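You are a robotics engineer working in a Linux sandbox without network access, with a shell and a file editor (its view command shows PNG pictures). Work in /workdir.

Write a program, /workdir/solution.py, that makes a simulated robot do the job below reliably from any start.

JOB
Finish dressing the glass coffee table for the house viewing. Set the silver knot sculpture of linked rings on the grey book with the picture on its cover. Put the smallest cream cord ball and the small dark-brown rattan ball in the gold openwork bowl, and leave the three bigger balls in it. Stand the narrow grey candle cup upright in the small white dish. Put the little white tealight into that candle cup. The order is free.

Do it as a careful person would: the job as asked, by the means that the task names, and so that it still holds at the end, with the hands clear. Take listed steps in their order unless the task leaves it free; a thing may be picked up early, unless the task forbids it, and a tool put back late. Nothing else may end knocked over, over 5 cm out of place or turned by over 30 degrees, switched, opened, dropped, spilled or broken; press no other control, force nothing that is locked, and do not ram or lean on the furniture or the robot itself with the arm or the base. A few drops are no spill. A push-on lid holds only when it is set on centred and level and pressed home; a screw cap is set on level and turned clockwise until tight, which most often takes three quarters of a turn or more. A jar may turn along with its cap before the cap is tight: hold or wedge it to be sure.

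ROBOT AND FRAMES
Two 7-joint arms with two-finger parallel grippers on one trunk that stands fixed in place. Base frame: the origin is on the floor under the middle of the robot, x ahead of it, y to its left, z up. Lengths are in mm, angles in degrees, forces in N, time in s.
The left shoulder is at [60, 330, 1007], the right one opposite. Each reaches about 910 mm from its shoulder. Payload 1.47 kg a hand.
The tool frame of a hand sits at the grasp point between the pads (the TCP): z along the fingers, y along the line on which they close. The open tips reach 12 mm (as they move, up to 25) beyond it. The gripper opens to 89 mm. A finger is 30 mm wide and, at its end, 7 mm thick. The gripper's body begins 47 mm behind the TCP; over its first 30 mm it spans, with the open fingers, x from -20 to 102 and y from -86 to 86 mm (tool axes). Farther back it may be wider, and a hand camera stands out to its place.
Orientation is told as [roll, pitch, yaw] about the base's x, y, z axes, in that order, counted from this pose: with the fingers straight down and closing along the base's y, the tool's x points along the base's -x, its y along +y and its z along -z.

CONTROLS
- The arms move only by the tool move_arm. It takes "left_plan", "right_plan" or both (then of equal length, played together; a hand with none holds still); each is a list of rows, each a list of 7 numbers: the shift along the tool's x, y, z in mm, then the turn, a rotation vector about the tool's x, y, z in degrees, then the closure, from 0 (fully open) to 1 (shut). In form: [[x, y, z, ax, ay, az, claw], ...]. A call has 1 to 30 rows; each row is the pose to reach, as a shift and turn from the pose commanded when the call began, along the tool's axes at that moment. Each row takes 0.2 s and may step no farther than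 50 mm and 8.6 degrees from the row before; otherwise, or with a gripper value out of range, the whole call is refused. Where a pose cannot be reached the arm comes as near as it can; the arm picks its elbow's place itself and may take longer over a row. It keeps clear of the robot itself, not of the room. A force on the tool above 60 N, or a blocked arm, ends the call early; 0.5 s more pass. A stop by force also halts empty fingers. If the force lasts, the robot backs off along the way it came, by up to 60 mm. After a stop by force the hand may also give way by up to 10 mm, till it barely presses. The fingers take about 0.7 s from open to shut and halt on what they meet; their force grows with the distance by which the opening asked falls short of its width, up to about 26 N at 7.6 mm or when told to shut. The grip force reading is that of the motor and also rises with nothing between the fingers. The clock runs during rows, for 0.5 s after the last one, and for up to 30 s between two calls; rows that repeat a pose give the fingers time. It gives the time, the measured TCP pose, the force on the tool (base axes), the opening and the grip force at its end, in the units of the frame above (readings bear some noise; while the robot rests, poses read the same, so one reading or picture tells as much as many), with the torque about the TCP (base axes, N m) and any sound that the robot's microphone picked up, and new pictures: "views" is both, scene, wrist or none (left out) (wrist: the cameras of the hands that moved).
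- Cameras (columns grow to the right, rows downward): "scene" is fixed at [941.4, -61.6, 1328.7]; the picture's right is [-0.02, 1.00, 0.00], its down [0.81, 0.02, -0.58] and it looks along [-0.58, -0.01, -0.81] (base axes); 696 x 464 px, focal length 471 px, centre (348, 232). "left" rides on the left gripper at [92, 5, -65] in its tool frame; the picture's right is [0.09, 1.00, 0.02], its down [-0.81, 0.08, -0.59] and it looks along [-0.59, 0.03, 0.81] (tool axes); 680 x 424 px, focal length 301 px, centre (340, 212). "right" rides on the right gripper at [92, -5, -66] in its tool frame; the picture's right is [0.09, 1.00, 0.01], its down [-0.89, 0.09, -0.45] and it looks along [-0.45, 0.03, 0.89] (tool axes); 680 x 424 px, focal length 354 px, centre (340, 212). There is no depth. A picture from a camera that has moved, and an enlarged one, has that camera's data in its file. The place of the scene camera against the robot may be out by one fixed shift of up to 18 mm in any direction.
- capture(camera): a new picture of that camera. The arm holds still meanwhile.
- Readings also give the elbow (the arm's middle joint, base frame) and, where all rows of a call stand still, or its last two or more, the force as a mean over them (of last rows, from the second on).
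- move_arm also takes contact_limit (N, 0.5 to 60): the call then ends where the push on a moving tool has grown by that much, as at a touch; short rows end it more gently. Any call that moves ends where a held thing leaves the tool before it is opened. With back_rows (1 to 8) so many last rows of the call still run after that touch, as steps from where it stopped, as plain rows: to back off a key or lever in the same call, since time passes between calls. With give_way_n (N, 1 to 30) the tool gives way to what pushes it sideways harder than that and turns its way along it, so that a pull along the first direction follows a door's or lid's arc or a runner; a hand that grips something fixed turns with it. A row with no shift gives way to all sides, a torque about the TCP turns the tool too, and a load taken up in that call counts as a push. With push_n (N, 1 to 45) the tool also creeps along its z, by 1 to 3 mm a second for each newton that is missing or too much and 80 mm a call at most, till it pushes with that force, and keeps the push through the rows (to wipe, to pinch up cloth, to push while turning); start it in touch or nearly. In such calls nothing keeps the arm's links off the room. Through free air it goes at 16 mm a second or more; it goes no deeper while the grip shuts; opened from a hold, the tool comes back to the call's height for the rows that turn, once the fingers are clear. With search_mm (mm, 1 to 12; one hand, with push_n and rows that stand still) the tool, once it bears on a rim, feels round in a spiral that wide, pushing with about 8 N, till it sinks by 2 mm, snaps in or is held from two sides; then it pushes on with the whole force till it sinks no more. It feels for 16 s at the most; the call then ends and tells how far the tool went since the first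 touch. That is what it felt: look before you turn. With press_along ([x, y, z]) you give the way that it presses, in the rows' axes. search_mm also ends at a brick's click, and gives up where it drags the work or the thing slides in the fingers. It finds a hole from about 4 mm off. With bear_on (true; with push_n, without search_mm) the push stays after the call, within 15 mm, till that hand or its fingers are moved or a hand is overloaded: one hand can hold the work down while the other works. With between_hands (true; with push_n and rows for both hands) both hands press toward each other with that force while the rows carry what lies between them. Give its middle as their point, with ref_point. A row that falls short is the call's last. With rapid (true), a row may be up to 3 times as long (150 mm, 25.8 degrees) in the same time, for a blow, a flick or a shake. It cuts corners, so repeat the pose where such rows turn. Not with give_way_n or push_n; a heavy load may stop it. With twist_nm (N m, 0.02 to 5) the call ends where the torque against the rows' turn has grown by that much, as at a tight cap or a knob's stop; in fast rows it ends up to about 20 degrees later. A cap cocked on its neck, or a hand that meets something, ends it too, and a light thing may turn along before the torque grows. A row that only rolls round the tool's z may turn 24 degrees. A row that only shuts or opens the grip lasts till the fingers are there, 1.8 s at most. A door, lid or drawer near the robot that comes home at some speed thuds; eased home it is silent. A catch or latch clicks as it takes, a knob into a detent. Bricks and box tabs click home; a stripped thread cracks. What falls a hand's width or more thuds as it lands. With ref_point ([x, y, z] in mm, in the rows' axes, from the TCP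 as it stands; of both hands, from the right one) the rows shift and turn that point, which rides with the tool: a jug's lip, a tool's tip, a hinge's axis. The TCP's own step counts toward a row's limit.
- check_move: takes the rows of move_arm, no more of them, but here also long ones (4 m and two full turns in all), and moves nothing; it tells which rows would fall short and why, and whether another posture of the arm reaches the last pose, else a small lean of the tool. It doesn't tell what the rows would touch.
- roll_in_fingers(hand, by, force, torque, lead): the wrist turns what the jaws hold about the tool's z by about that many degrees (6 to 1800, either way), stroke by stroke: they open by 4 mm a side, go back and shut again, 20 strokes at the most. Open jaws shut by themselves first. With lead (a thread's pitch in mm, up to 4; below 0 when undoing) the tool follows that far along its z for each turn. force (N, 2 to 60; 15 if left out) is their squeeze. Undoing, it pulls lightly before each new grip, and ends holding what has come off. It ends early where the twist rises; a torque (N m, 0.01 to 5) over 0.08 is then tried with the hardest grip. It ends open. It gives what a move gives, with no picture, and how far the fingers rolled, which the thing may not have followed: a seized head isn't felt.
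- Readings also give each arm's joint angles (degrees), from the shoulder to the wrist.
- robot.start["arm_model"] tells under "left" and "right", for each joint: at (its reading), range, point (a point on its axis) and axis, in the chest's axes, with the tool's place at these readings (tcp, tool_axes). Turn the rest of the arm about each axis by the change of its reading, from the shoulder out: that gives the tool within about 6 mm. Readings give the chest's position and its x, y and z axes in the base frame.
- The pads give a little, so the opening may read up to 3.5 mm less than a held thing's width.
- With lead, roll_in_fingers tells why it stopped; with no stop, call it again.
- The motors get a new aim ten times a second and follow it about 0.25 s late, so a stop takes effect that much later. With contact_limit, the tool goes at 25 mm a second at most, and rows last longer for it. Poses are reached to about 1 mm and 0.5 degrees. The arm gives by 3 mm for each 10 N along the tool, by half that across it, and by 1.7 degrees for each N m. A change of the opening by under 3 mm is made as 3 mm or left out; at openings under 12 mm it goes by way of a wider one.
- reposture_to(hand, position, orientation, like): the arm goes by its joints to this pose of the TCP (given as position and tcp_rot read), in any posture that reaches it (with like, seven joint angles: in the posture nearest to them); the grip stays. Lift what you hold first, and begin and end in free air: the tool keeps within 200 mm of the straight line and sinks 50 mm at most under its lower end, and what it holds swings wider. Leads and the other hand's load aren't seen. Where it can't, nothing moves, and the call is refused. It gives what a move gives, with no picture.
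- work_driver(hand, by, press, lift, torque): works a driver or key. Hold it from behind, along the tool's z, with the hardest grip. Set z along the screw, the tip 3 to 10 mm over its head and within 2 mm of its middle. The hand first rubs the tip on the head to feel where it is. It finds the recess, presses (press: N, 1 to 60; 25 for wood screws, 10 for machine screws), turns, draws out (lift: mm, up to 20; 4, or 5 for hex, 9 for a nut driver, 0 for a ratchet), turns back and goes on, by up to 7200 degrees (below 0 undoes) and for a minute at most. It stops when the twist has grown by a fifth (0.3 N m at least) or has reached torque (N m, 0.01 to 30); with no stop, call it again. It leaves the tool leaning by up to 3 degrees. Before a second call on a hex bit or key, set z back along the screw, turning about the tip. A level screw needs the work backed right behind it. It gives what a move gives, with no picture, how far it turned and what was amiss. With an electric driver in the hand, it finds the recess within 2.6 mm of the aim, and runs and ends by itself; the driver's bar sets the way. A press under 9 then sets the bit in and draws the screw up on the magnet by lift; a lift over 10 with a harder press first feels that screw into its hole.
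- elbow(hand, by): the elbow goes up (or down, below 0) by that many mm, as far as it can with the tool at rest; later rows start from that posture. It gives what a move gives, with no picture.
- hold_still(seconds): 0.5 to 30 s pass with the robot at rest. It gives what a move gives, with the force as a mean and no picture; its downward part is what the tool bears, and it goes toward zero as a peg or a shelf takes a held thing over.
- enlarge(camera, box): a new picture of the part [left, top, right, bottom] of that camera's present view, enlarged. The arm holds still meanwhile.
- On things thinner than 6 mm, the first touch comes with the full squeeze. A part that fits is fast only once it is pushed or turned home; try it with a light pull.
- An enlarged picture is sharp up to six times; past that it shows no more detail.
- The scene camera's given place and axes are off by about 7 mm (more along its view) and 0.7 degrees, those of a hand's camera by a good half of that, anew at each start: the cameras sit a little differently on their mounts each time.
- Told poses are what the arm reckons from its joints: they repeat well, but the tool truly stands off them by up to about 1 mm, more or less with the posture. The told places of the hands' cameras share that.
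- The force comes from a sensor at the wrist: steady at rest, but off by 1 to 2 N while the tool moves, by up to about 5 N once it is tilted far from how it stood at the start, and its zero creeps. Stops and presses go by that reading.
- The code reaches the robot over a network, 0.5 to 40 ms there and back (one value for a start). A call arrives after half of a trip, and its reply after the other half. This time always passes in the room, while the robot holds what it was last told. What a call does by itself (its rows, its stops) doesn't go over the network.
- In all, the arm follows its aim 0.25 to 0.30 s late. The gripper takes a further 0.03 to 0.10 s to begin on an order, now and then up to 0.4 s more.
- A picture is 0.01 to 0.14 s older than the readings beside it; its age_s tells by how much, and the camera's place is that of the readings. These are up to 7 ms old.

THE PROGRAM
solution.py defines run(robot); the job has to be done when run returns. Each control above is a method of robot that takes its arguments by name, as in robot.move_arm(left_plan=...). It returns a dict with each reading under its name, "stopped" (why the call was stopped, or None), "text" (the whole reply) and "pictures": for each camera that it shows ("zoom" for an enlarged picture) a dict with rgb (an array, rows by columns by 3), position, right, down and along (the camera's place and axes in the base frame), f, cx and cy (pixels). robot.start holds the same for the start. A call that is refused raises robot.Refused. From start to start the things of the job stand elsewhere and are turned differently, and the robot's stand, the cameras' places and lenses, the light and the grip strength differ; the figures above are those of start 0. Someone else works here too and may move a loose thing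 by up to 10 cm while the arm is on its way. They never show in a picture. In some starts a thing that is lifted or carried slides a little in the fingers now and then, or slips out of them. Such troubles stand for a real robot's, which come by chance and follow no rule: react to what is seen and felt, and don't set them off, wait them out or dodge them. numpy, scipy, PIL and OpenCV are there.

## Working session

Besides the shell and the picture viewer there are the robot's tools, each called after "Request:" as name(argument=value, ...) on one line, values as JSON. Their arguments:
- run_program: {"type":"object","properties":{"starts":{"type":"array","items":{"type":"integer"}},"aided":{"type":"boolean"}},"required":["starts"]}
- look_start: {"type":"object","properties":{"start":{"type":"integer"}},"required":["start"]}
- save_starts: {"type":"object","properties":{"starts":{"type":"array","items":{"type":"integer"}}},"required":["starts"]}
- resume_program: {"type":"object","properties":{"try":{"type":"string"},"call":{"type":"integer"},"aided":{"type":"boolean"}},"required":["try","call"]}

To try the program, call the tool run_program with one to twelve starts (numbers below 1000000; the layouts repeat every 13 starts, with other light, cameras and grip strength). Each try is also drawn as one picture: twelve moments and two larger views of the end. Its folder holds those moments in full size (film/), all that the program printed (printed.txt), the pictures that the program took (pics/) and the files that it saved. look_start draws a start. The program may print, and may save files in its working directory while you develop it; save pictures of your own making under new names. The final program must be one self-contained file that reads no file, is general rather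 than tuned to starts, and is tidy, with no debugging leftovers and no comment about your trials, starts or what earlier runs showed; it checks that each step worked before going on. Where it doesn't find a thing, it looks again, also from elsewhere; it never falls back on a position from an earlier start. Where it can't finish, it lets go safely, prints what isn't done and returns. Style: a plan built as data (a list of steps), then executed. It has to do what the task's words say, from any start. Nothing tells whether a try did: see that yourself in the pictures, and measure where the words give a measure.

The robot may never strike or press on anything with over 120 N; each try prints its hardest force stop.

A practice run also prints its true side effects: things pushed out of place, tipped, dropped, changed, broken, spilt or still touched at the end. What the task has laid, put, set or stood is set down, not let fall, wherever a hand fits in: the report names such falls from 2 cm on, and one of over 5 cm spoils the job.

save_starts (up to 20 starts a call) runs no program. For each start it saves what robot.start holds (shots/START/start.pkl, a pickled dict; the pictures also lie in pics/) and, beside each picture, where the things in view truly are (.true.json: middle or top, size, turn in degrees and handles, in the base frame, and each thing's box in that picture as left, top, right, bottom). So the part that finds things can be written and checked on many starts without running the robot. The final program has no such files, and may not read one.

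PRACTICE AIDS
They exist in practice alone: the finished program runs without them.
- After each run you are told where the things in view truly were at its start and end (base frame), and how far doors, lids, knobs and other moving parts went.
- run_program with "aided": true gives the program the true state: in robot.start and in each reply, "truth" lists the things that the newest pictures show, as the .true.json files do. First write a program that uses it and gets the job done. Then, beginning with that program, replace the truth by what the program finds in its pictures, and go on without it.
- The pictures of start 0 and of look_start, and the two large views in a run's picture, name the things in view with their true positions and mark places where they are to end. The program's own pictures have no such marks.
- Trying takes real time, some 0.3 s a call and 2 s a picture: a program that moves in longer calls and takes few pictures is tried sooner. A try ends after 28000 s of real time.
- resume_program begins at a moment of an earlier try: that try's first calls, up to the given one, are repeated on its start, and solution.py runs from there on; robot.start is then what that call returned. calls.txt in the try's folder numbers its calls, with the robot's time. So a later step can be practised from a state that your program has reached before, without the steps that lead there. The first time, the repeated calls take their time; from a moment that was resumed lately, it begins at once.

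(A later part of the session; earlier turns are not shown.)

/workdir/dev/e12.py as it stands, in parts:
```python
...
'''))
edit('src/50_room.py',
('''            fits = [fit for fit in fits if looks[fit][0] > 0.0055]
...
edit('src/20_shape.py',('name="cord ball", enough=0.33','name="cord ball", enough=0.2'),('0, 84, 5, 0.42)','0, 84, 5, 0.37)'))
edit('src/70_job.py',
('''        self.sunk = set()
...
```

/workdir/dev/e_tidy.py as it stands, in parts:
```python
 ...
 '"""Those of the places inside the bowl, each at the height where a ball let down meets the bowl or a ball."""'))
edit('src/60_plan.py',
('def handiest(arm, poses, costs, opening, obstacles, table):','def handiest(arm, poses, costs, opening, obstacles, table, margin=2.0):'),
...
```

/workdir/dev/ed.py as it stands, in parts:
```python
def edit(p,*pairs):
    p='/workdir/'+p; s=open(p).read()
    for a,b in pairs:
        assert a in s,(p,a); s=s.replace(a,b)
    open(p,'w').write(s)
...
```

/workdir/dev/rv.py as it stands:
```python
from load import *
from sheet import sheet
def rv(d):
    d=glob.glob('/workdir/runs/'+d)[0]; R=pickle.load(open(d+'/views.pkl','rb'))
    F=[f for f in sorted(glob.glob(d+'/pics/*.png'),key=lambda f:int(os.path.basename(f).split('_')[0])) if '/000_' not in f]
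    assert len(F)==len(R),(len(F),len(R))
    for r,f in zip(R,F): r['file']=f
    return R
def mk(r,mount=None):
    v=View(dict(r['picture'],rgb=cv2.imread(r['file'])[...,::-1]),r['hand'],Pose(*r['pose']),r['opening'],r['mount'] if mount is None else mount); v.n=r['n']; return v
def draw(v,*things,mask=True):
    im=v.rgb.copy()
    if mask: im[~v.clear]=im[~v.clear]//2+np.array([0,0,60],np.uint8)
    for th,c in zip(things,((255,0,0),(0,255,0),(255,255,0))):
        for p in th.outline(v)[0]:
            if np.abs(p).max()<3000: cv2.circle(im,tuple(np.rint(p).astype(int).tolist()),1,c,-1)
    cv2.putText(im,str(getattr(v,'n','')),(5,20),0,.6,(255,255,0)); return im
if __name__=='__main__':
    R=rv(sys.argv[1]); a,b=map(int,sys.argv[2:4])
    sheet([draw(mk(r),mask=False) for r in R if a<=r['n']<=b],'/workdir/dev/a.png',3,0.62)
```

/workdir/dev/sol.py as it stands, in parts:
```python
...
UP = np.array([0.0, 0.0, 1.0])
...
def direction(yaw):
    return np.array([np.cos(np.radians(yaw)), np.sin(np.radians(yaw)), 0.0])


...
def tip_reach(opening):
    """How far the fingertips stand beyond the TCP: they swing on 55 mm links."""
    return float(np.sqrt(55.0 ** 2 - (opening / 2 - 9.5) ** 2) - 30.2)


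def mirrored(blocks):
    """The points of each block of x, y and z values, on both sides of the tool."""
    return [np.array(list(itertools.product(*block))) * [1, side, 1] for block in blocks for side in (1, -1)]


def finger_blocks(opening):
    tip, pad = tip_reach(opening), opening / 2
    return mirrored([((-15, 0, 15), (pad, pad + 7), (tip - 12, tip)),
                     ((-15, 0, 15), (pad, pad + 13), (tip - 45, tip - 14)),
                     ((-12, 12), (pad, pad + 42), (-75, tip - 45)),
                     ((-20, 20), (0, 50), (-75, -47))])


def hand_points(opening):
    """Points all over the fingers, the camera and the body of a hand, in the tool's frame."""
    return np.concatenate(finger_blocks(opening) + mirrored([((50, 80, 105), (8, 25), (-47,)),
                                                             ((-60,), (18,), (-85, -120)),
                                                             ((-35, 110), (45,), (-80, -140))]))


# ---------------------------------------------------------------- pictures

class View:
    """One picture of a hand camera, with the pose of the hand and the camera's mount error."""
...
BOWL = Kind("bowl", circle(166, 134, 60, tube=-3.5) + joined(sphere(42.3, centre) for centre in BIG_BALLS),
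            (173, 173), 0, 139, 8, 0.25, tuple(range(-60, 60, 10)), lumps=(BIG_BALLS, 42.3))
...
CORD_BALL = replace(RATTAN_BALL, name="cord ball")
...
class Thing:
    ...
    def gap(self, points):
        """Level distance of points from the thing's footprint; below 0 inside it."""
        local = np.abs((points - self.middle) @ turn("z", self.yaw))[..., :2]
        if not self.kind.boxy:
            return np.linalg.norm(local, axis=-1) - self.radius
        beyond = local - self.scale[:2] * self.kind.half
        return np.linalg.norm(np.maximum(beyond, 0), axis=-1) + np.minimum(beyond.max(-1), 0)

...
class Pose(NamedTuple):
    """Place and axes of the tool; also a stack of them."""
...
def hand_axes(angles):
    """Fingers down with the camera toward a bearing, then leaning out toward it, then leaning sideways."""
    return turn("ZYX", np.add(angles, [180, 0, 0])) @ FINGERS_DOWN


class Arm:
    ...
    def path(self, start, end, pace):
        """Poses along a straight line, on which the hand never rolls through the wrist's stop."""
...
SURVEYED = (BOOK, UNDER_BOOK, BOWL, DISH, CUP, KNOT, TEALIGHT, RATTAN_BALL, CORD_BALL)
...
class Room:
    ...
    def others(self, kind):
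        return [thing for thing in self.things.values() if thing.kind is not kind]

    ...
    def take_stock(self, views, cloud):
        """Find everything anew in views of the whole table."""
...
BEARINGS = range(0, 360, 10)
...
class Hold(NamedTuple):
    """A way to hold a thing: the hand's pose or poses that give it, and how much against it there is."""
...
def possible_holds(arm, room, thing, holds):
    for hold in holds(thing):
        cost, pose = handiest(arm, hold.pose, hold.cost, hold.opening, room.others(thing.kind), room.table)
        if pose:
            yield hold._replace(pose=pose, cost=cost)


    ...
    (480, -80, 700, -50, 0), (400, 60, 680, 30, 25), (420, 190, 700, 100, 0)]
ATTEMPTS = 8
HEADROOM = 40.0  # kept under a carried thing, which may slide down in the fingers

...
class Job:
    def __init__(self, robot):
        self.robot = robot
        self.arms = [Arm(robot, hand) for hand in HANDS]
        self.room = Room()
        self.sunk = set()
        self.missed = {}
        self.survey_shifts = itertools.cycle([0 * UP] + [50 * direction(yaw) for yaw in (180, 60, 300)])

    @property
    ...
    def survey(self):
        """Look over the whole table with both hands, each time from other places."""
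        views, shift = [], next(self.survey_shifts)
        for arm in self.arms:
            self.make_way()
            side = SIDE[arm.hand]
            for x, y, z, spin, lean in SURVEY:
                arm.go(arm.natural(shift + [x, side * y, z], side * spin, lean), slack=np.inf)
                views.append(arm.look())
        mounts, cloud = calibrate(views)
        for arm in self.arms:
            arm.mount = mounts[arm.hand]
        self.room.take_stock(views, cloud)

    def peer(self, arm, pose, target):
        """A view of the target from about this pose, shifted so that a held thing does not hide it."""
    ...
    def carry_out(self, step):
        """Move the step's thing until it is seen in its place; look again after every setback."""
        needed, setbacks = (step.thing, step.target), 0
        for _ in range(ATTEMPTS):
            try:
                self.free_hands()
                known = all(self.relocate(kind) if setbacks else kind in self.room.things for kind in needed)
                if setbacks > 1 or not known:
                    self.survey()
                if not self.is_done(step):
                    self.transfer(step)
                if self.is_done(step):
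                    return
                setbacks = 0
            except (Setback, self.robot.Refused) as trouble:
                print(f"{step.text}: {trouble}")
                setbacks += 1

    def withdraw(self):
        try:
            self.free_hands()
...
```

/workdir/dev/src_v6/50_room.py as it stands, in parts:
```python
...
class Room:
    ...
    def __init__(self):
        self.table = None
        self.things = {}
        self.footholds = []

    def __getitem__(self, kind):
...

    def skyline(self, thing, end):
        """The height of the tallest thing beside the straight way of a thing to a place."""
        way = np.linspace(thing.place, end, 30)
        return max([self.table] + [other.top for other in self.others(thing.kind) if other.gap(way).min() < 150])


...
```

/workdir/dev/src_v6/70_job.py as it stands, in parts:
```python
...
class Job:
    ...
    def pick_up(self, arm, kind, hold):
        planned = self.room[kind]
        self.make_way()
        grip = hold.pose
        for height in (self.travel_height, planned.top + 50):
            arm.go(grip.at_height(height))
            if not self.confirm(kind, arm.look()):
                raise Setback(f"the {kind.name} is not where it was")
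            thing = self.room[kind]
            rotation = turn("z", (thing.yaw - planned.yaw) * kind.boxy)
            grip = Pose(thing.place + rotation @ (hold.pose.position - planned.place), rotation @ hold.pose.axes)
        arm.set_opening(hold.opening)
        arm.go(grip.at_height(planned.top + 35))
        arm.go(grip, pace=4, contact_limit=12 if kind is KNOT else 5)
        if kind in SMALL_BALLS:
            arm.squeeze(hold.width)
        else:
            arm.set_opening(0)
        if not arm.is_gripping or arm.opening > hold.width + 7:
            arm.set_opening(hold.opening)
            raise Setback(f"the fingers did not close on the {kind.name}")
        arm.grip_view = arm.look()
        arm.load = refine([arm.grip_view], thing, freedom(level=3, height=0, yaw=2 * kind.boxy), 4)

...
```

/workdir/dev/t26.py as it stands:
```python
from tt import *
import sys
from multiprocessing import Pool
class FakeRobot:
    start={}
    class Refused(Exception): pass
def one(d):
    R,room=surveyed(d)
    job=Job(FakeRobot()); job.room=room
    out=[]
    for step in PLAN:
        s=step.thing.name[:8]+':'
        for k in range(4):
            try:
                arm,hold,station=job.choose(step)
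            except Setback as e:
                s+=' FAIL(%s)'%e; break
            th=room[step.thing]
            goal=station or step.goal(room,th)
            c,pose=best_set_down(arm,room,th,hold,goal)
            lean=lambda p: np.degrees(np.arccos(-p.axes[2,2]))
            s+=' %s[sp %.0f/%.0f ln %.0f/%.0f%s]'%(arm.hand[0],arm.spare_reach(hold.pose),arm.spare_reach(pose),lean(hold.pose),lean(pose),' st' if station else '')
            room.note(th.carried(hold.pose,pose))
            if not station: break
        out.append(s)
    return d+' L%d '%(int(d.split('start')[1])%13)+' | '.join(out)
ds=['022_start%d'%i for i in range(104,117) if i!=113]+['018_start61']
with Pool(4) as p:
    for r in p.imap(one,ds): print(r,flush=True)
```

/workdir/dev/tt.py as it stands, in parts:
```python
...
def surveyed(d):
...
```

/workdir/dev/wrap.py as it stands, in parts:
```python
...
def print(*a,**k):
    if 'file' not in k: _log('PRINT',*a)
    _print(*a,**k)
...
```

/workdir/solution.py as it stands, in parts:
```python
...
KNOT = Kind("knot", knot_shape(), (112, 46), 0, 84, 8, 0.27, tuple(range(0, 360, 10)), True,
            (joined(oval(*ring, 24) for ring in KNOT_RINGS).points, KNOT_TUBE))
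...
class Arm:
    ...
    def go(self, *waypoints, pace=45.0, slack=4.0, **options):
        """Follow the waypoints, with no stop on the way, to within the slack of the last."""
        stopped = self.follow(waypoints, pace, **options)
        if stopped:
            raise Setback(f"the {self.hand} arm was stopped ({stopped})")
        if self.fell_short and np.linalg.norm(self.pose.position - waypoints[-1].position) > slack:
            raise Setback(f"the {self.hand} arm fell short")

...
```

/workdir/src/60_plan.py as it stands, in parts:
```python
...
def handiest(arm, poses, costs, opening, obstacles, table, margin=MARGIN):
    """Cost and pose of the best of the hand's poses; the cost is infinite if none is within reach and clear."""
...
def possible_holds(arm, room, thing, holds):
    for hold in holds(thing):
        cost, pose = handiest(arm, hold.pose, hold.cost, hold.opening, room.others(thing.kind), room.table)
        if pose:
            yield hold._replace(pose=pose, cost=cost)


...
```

```bash
cd /workdir && sed -n 1,45p src/10_view.py; cat dev/ed.py; python - <<'EOF'
import sys; sys.path.insert(0,'dev')
s=open('src/00_head.py').read()
i=s.index('def mirrored(blocks):')
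s=s[:i]+'''def mirrored(blocks):
    """Points all over each block of x, y and z ranges, on both sides of the tool, too close for a rim to pass."""
    def ticks(low, high):
        return np.linspace(low, high, int(np.ceil((high - low) / 15)) + 1)

    return [np.array(list(itertools.product(ticks(*xs), ticks(*ys), zs))) * [1, side, 1]
            for xs, ys, zs in blocks for side in (1, -1)]


def finger_blocks(opening):
    tip, pad = tip_reach(opening), opening / 2
    return mirrored([((-15, 15), (pad, pad + 7), (tip - 12, tip)),
                     ((-15, 15), (pad, pad + 13), (tip - 45, tip - 14)),
                     ((-12, 12), (pad, pad + 42), (-75, tip - 45)),
                     ((-20, 20), (0, 50), (-75, -47))])


def hand_points(opening):
    """Points all over the fingers, the camera and the body of a hand, in the tool's frame."""
    return np.concatenate(finger_blocks(opening) + mirrored([((50, 105), (7, 25), (-47,)),
                                                             ((-60, -35), (6, 18), (-120, -82)),
                                                             ((-35, 110), (45, 45), (-140, -80))]))
'''
open('src/00_head.py','w').write(s)
EOF
sh dev/build.sh; cp dev/src_v6/../sol.py /dev/null; (time python dev/t26.py) > dev/t26_after.txt 2>&1; diff <(grep start dev/t26_before.txt | tr '|' '\n') <(grep start dev/t26_after.txt| tr '|' '\n'); tail -4 dev/t26_after.txt; cat dev/src_v6/*.py > solution.py
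```

```text
# ---------------------------------------------------------------- pictures

class View:
    """One picture of a hand camera, with the pose of the hand and the camera's mount error."""

    def __init__(self, picture, hand, pose, opening, mount):
        self.rgb = np.ascontiguousarray(picture["rgb"])
        self.hand, self.pose = hand, pose
        self.focal = picture["f"]
        self.middle = np.array([picture["cx"], picture["cy"]]) - 0.5
        self.told_eye = np.array(picture["position"], float)
        self.told_axes = np.column_stack([picture["right"], picture["down"], picture["along"]])
        self.set_mount(mount)
        self.share = 0.5  # how much of an outline has to show for a full score
        self.clear = np.pad(np.ones(np.subtract(self.rgb.shape[:2], 12), bool), 6)
        for block in finger_blocks(opening):
            self._cover(self.project(pose[0] + block @ pose[1].T))
        # Log brightness and two colour differences: in these, shade only adds an offset.
        red, green, blue = np.moveaxis(np.log(self.rgb.astype(np.float32) + 20.0), -1, 0)
        self.tones = np.dstack([(red + green + blue) / 3, red - blue, (red + blue) / 2 - green])

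    def set_mount(self, mount):
        self.eye = self.told_eye + self.told_axes @ mount[:3]
        self.axes = self.told_axes @ Rotation.from_rotvec(mount[3:], degrees=True).as_matrix()

    def project(self, points):
        local = (points - self.eye) @ self.axes
        return local[..., :2] / np.maximum(local[..., 2:], 1.0) * self.focal + self.middle

    def pixels_per_mm(self, place):
        return self.focal / max(np.linalg.norm(place - self.eye), 60.0)

    def rays(self, pixels):
        flat = (pixels - self.middle) / self.focal
        return unit(np.concatenate([flat, np.ones_like(flat[..., :1])], -1) @ self.axes.T)

    def outline(self, points, tangents, radii):
        """Pixels and edge normals of the outline of tubes (of sharp edges, where the radius is 0)."""
        local = np.moveaxis((points - self.eye) @ self.axes, -1, 0).astype(np.float32, order="C")
        tx, ty, tz = np.moveaxis(tangents @ self.axes, -1, 0).astype(np.float32, order="C")
        distance = np.sqrt((local * local).sum(0))
        sx, sy, sz = sight = local / distance
        side = np.stack([ty * sz - tz * sy, tz * sx - tx * sz, tx * sy - ty * sx])
def edit(p,*pairs):
    p='/workdir/'+p; s=open(p).read()
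    for a,b in pairs:
        assert a in s,(p,a); s=s.replace(a,b)
    open(p,'w').write(s)
def between(p,a,b,new):
    p='/workdir/'+p; s=open(p).read(); i=s.index(a); j=s.index(b,i) if b else len(s); open(p,'w').write(s[:i]+new+s[j:])

real	0m47.300s
user	1m24.663s
sys	0m7.382s
```

```bash
cd /workdir && head -20 dev/tt.py; cat > dev/t39.py <<'EOF'
from tt import *
import sol, sys
from multiprocessing import Pool
class FakeRobot:
    start={}
    class Refused(Exception): pass
WIDE=hand_axes(list(itertools.product(BEARINGS, range(-30, 51, 10), range(-20, 21, 10))))
def wide(ball):
    for beyond, cost in ((5, 0), (9, 1), (13, 4), (18, 10), (22, 20), (26, 40)):
        yield Hold(Pose(ball.place - beyond * WIDE[..., 2], WIDE), 2 * ball.radius, cost, beyond < 15)
def one(d):
    R,room=surveyed(d)
    job=Job(FakeRobot()); job.room=room
    b=room[BOWL]; ball=room[CORD_BALL]; out=d+' bowl %s\n'%b.place.round()
    for yaw in range(-180,180,30):
        out+='%5d '%yaw
        for holds in (ball_holds,wide):
            for rho in range(170,260,10):
                p=b.place+rho*direction(yaw); p[2]=ball.place[2]
                th=replace(ball,place=p)
                if min(o.gap(p) for o in room.others(CORD_BALL) if o.kind is not BOWL)<31: out+=' '; continue
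                ok=[h for a in job.arms for h in possible_holds(a,room,th,holds)]
                out+='#' if any(h.good for h in ok) else '+' if ok else '.'
            out+=' | '
        out+='\n'
    return out
with Pool(3) as p:
    for r in p.imap(one,['022_start109','022_start104','022_start111']): print(r,flush=True)
EOF
cd dev && python t39.py
```

```text
from rv import *
NAMES={BOOK:'grey design book',UNDER_BOOK:'black photo book',BOWL:'openwork bowl',DISH:'trinket dish',CUP:'narrow candle cup',KNOT:'knot sculpture',TEALIGHT:'tealight',RATTAN_BALL:'small rattan ball',CORD_BALL:'small cotton cord ball'}
KINDS={v:k for k,v in NAMES.items()}
def surveyed(d):
    R=rv(d); f='/workdir/dev/cache_%s.pkl'%d
    if not os.path.exists(f):
        views=[mk(r,np.zeros(6)) for r in R[:14]]; m,cloud=calibrate(views); room=Room(); room.take_stock(views,cloud)
        pickle.dump((room.table,room.footholds,{k.name:(t.place,t.axes,t.scale,t.score) for k,t in room.things.items()}),open(f,'wb'))
    room=Room(); room.table,room.footholds,T=pickle.load(open(f,'rb'))
    for k in NAMES:
        if k.name in T: room.note(Thing(k,*T[k.name]))
    return R,room
def at_truth(th,r):
    t=r['truth'][NAMES[th.kind]]
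    if th.kind.boxy: th=replace(th,axes=turn('z',t['yaw']))
    return replace(th,place=th.place+np.array(t['centre'])-th.middle)
022_start109 bowl [453. 316. 391.]
 -180 ......... | ......... | 
 -150 ..+++#### | ..++##### | 
 -120 .++## ### | +++## ### | 
  -90 .         | .         | 
  -60 .++       | .++       | 
  -30 .+++##### | .+++##### | 
    0 .+++++### | .+++++### | 
   30 .+++##### | .+++##### | 
   60 .+####### | .######## | 
   90 .+####### | +######## | 
  120 .+####### | +######## | 
  150 ..+++#### | ..++##### | 

022_start104 bowl [ 498. -310.  386.]
 -180 .......+. | .......+. | 
 -150 ..+###### | ..+###### | 
 -120 .++###### | ++####### | 
  -90 .++###### | ++####### | 
  -60 .++###### | .++###### | 
  -30 ......+## | ......+## | 
    0 ......... | ......... | 
   30 ..        | ..        | 
   60 .       # | .       # | 
   90           |           | 
  120 .+        | .+        | 
  150 .++###### | .+####### | 

022_start111 bowl [499. 325. 381.]
 -180 ..+..++## | ..+.++### | 
 -150 .####     | .####     | 
 -120 +####     | +####     | 
  -90 .+        | ++        | 
  -60 +###      | +###      | 
  -30 .+++++### | .+++++### | 
    0 ..+...... | ..+...... | 
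   30 .+++++### | .+++++### | 
   60 +######## | +######## | 
   90 +######## | +######## | 
  120 +######## | +######## | 
  150 .######## | .######## | 
```

```bash
cd /workdir && python - <<'EOF'
import sys; sys.path.insert(0,'dev')
from ed import *
edit('src/50_room.py',
('''        self.footholds = []
''','''        self.footholds = []  # places at which things have stood on the glass
        self.snags = []      # poses that a hand could not get into
'''),
('''    def skyline(self, thing, end):''','''    def snagged(self, poses):
        """How often a hand has failed to get into about each of the poses."""
        return sum((np.linalg.norm(poses.position - snag.position, axis=-1) < 30)
                   & (np.linalg.norm(poses.axes - snag.axes, axis=(-2, -1)) < 0.7) for snag in self.snags)

    def skyline(self, thing, end):'''))
edit('src/60_plan.py',
('''        cost, pose = handiest(arm, hold.pose, hold.cost, hold.opening, room.others(thing.kind), room.table)
''','''        costs = hold.cost + 100 * room.snagged(hold.pose)
        cost, pose = handiest(arm, hold.pose, costs, hold.opening, room.others(thing.kind), room.table)
'''))
edit('src/70_job.py',
('''        arm.go(grip, pace=4, contact_limit=12 if kind is KNOT else 5)
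''','''        try:
            arm.go(grip, pace=4, contact_limit=12 if kind is KNOT else 5)
        except Setback:
            self.room.snags.append(grip)
            raise
'''))
EOF
sh dev/build.sh
```

```text
(no output)
```

Request:
resume_program(try="044_start252", call=103, aided=true)

```text
start 252: the program ran to its end; ended at 2914 s after 1782 calls; force stops 0; side effects: votive tipped; votive was dropped, not set down; picture: runs/047_start252/film.png
truly, at the start (base frame, mm): knot sculpture middle [495.0, -246.0, 431.0], turned 1.0 degrees; grey design book middle [476.0, -49.0, 436.0], turned -85.0 degrees; small cotton cord ball middle [663.0, 58.0, 420.0], turned 174.0 degrees; small rattan ball middle [288.0, 63.0, 419.0], turned 173.0 degrees; narrow candle cup middle [680.0, -137.0, 431.0], turned -72.0 degrees; trinket dish top [290.0, -190.0, 397.0], turned -81.0 degrees; tealight middle [688.0, -30.0, 397.0], turned 78.0 degrees; votive top [680.0, -137.0, 393.0], turned -72.0 degrees; medium twine ball middle [471.0, 273.0, 462.0], turned -138.0 degrees; medium cotton cord ball middle [483.0, 355.0, 463.0], turned -141.0 degrees; openwork bowl middle [452.0, 317.0, 458.0], turned -135.0 degrees; medium cotton cord ball middle [404.0, 322.0, 462.0], turned -133.0 degrees; grey design book cover middle [477.0, -49.0, 445.0], turned to -0.0 degrees (shut 0.0, open 175.0); black photo book cover middle [489.0, -27.0, 424.0], turned to -0.0 degrees (shut 0.0, open 175.0)
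truly, at the end (base frame, mm): knot sculpture middle [475.0, -51.0, 489.0], turned 102.0 degrees; grey design book middle [476.0, -49.0, 436.0], turned -85.0 degrees; small cotton cord ball middle [421.0, 392.0, 475.0], turned -12.0 degrees; openwork bowl top [452.0, 317.0, 418.0], turned -135.0 degrees; small rattan ball middle [534.0, 305.0, 477.0], turned -142.0 degrees; narrow candle cup middle [587.0, -711.0, 43.0], turned 80.0 degrees; trinket dish top [290.0, -190.0, 397.0], turned -81.0 degrees; tealight middle [688.0, -30.0, 397.0], turned 78.0 degrees; votive top [550.0, -704.0, 43.0], turned 80.0 degrees; medium cotton cord ball middle [483.0, 354.0, 464.0], turned -150.0 degrees; medium cotton cord ball middle [403.0, 322.0, 462.0], turned -133.0 degrees; openwork bowl middle [452.0, 317.0, 458.0], turned -135.0 degrees; medium twine ball middle [469.0, 273.0, 462.0], turned -139.0 degrees
truly, parts that move: grey design book cover turns from 0 (shut) to 175 (open) degrees: -0 at the start, -0 to -0 on the way, -0 at the end; black photo book cover turns from 0 (shut) to 175 (open) degrees: -0 at the start, -0 to -0 on the way, -0 at the end
stand the candle cup in the dish: the right arm was stopped (stopped in row 6 (right hand): the held thing left the tool; the commanded pose is now the measured one)
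stand the candle cup in the dish: the candle cup is not to be seen
stand the candle cup in the dish: the candle cup is not to be seen
stand the candle cup in the dish: the candle cup is not to be seen
stand the candle cup in the dish: the candle cup is not to be seen
stand the candle cup in the dish: the candle cup is not to be seen
stand the candle cup in the dish: the candle cup is not to be seen
stand the candle cup in the dish: the candle cup is not to be seen
put the tealight into the cup: the candle cup is not to be seen
put the tealight into the cup: the candle cup is not to be seen
put the tealight into the cup: the candle cup is not to be seen
put the tealight into the cup: the candle cup is not to be seen
put the tealight into the cup: the candle cup is not to be seen
put the tealight into the cup: the candle cup is not to be seen
put the tealight into the cup: the candle cup is not to be seen
put the tealight into the cup: the candle cup is not to be seen
stand the candle cup in the dish: the candle cup is not to be seen
stand the candle cup in the dish: the candle cup is not to be seen
stand the candle cup in the dish: the candle cup is not to be seen
stand the candle cup in the dish: the candle cup is not to be seen
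stand the candle cup in the dish: the candle cup is not to be seen
stand the candle cup in the dish: the candle cup is not to be seen
stand the candle cup in the dish: the candle cup is not to be seen
stand the candle cup in the dish: the candle cup is not to be seen
put the tealight into the cup: the candle cup is not to be seen
put the tealight into the cup: the candle cup is not to be seen
put the tealight into the cup: the candle cup is not to be seen
put the tealight into the cup: the candle cup is not to be seen
put the tealight into the cup: the candle cup is not to be seen
put the tealight into the cup: the candle cup is not to be seen
put the tealight into the cup: the candle cup is not to be seen
put the tealight into the cup: the candle cup is not to be seen
not done: stand the candle cup in the dish
not done: put the tealight into the cup
```

```bash
cd /workdir && grep -n "CHOOSE\|picked\|RELEASE\|stop:\|TRUTH" runs/047_start252/log.txt | head -24 | cut -c1-190; python - <<'EOF'
import sys; sys.path.insert(0,'dev')
from ed import *
edit('src/70_job.py',
('''ATTEMPTS = 8
''','''SURVEY_SHIFTS = [0 * UP] + [50 * direction(yaw) for yaw in (180, 60, 300)]
ATTEMPTS = 8
'''),
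('''        self.survey_shifts = itertools.cycle([0 * UP] + [50 * direction(yaw) for yaw in (180, 60, 300)])
''','''        self.absences = {}  # how many surveys in a row have not shown a thing
        self.survey_shifts = itertools.cycle(SURVEY_SHIFTS)
'''),
('''        self.room.take_stock(views, cloud)
''','''        self.room.take_stock(views, cloud)
        self.absences = {kind: self.absences.get(kind, 0) + 1 for kind in SURVEYED if kind not in self.room.things}
'''),
('''                setbacks += 1
''','''                setbacks += 1
                if any(self.absences.get(kind, 0) >= len(SURVEY_SHIFTS) for kind in needed):
                    return
'''),
('''seen in its place; look again after every setback."""''','''seen in its place or nowhere at all; look again after every setback."""'''))
EOF
sh dev/build.sh && cp dev/sol.py solution.py && rm -rf dev/src_v7 && cp -r src dev/src_v7; awk 'length>120' solution.py | wc -l; python -m pyflakes solution.py; python dev/t26.py 2>&1 | grep start | diff - <(grep start dev/t26_after.txt) && echo same plans
```

```text
11: 46 239.9 CHOOSE 4.4s rattan ball left [633.7 224.5 438.3] spin-20 lean[-10.   0.] spare16 cost 14.8 [[631.  186.1 420.5]]
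16: 62 288.0   picked w 39.6 /63.5 10.4 rattan ball [629.9 226.2 420.5] s0.47 k1.008 ERR [ 95.9 -77.8 -56.2]
17: 63 289.4       TRUTH moved small cotton cord ball [-2.  1.  8.] -> [631.0, 227.0, 429.0] 87
18: 64 291.5       TRUTH moved small cotton cord ball [  0.   0. 169.] -> [631.0, 227.0, 598.0] 87
19: 64 291.5       TRUTH slid small rattan ball [ 28.3   1.6 166.5] tilt 5 at [534.0, 304.0, 477.0] w 39.3
20: 65 294.7       TRUTH moved small cotton cord ball [   2.  -41. -136.] -> [633.0, 186.0, 462.0] 86
21: 65 294.7       TRUTH slid small rattan ball [   1.5 -101.4 -134.1] tilt 5 at [534.0, 304.0, 477.0] w 39.3
23: 67 298.8       TRUTH moved small cotton cord ball [  1.   0. -37.] -> [634.0, 186.0, 425.0] 86
24: 67 298.8       TRUTH slid small rattan ball [ -0.8  -6.  -36.7] tilt 5 at [534.0, 304.0, 477.0] w 39.3
25: 68 301.2       TRUTH moved small cotton cord ball [ 1.  0. -3.] -> [635.0, 186.0, 422.0] 86
26: 68 301.2       TRUTH slid small rattan ball [-0.2 -0.7 -2.7] tilt 5 at [534.0, 304.0, 477.0] w 39.3
27: 68 301.2   stop: stopped in row 9 (left hand): the force on the tool changed by as much as was asked; the commanded pose now li ([634.2, 182.9, 442.9], [-0.3, -0.4, 0.6])
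28: 68 301.2   RELEASE [634.2 182.9 442.9] spin14 lean[ -0. -10.] spare31 w 39.3 [534.0, 304.0, 477.0] 5
29: 69 302.6       TRUTH moved small cotton cord ball [10. -5. -1.] -> [645.0, 181.0, 421.0] 106
31: 80 317.9 CHOOSE 2.1s rattan ball left [643.8 180.6 425.8] spin4 lean[  0. -10.] spare20 cost 0.3 None
36: 96 343.0   picked w 39.6 /63.5 10.2 rattan ball [644.  181.4 420.9] s0.49 k1.008 ERR [ 110.  -122.6  -55.9]
37: 97 345.3       TRUTH moved small cotton cord ball [-2.  2.  7.] -> [645.0, 182.0, 428.0] 111
38: 98 347.5       TRUTH moved small cotton cord ball [  0.   1. 170.] -> [645.0, 183.0, 598.0] 111
39: 98 347.5       TRUTH slid small rattan ball [ -0.8  30.3 167.5] tilt 5 at [534.0, 304.0, 477.0] w 39.6
40: 99 351.8       TRUTH moved small cotton cord ball [-226.  127.    0.] -> [419.0, 310.0, 598.0] 98
41: 99 351.8       TRUTH slid small rattan ball [ 65.4 183.9 -25. ] tilt 5 at [534.0, 304.0, 477.0] w 39.6
44:102 355.8       TRUTH moved small cotton cord ball [  5.  87. -78.] -> [424.0, 397.0, 519.0] 98
45:102 355.8       TRUTH slid small rattan ball [-64.6 -34.4 -90.7] tilt 5 at [534.0, 304.0, 477.0] w 39.6
47:104 359.8       TRUTH moved small cotton cord ball [ -1.  -1. -35.] -> [423.0, 397.0, 484.0] 98
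0
same plans
python3.13: No module named pyflakes
```

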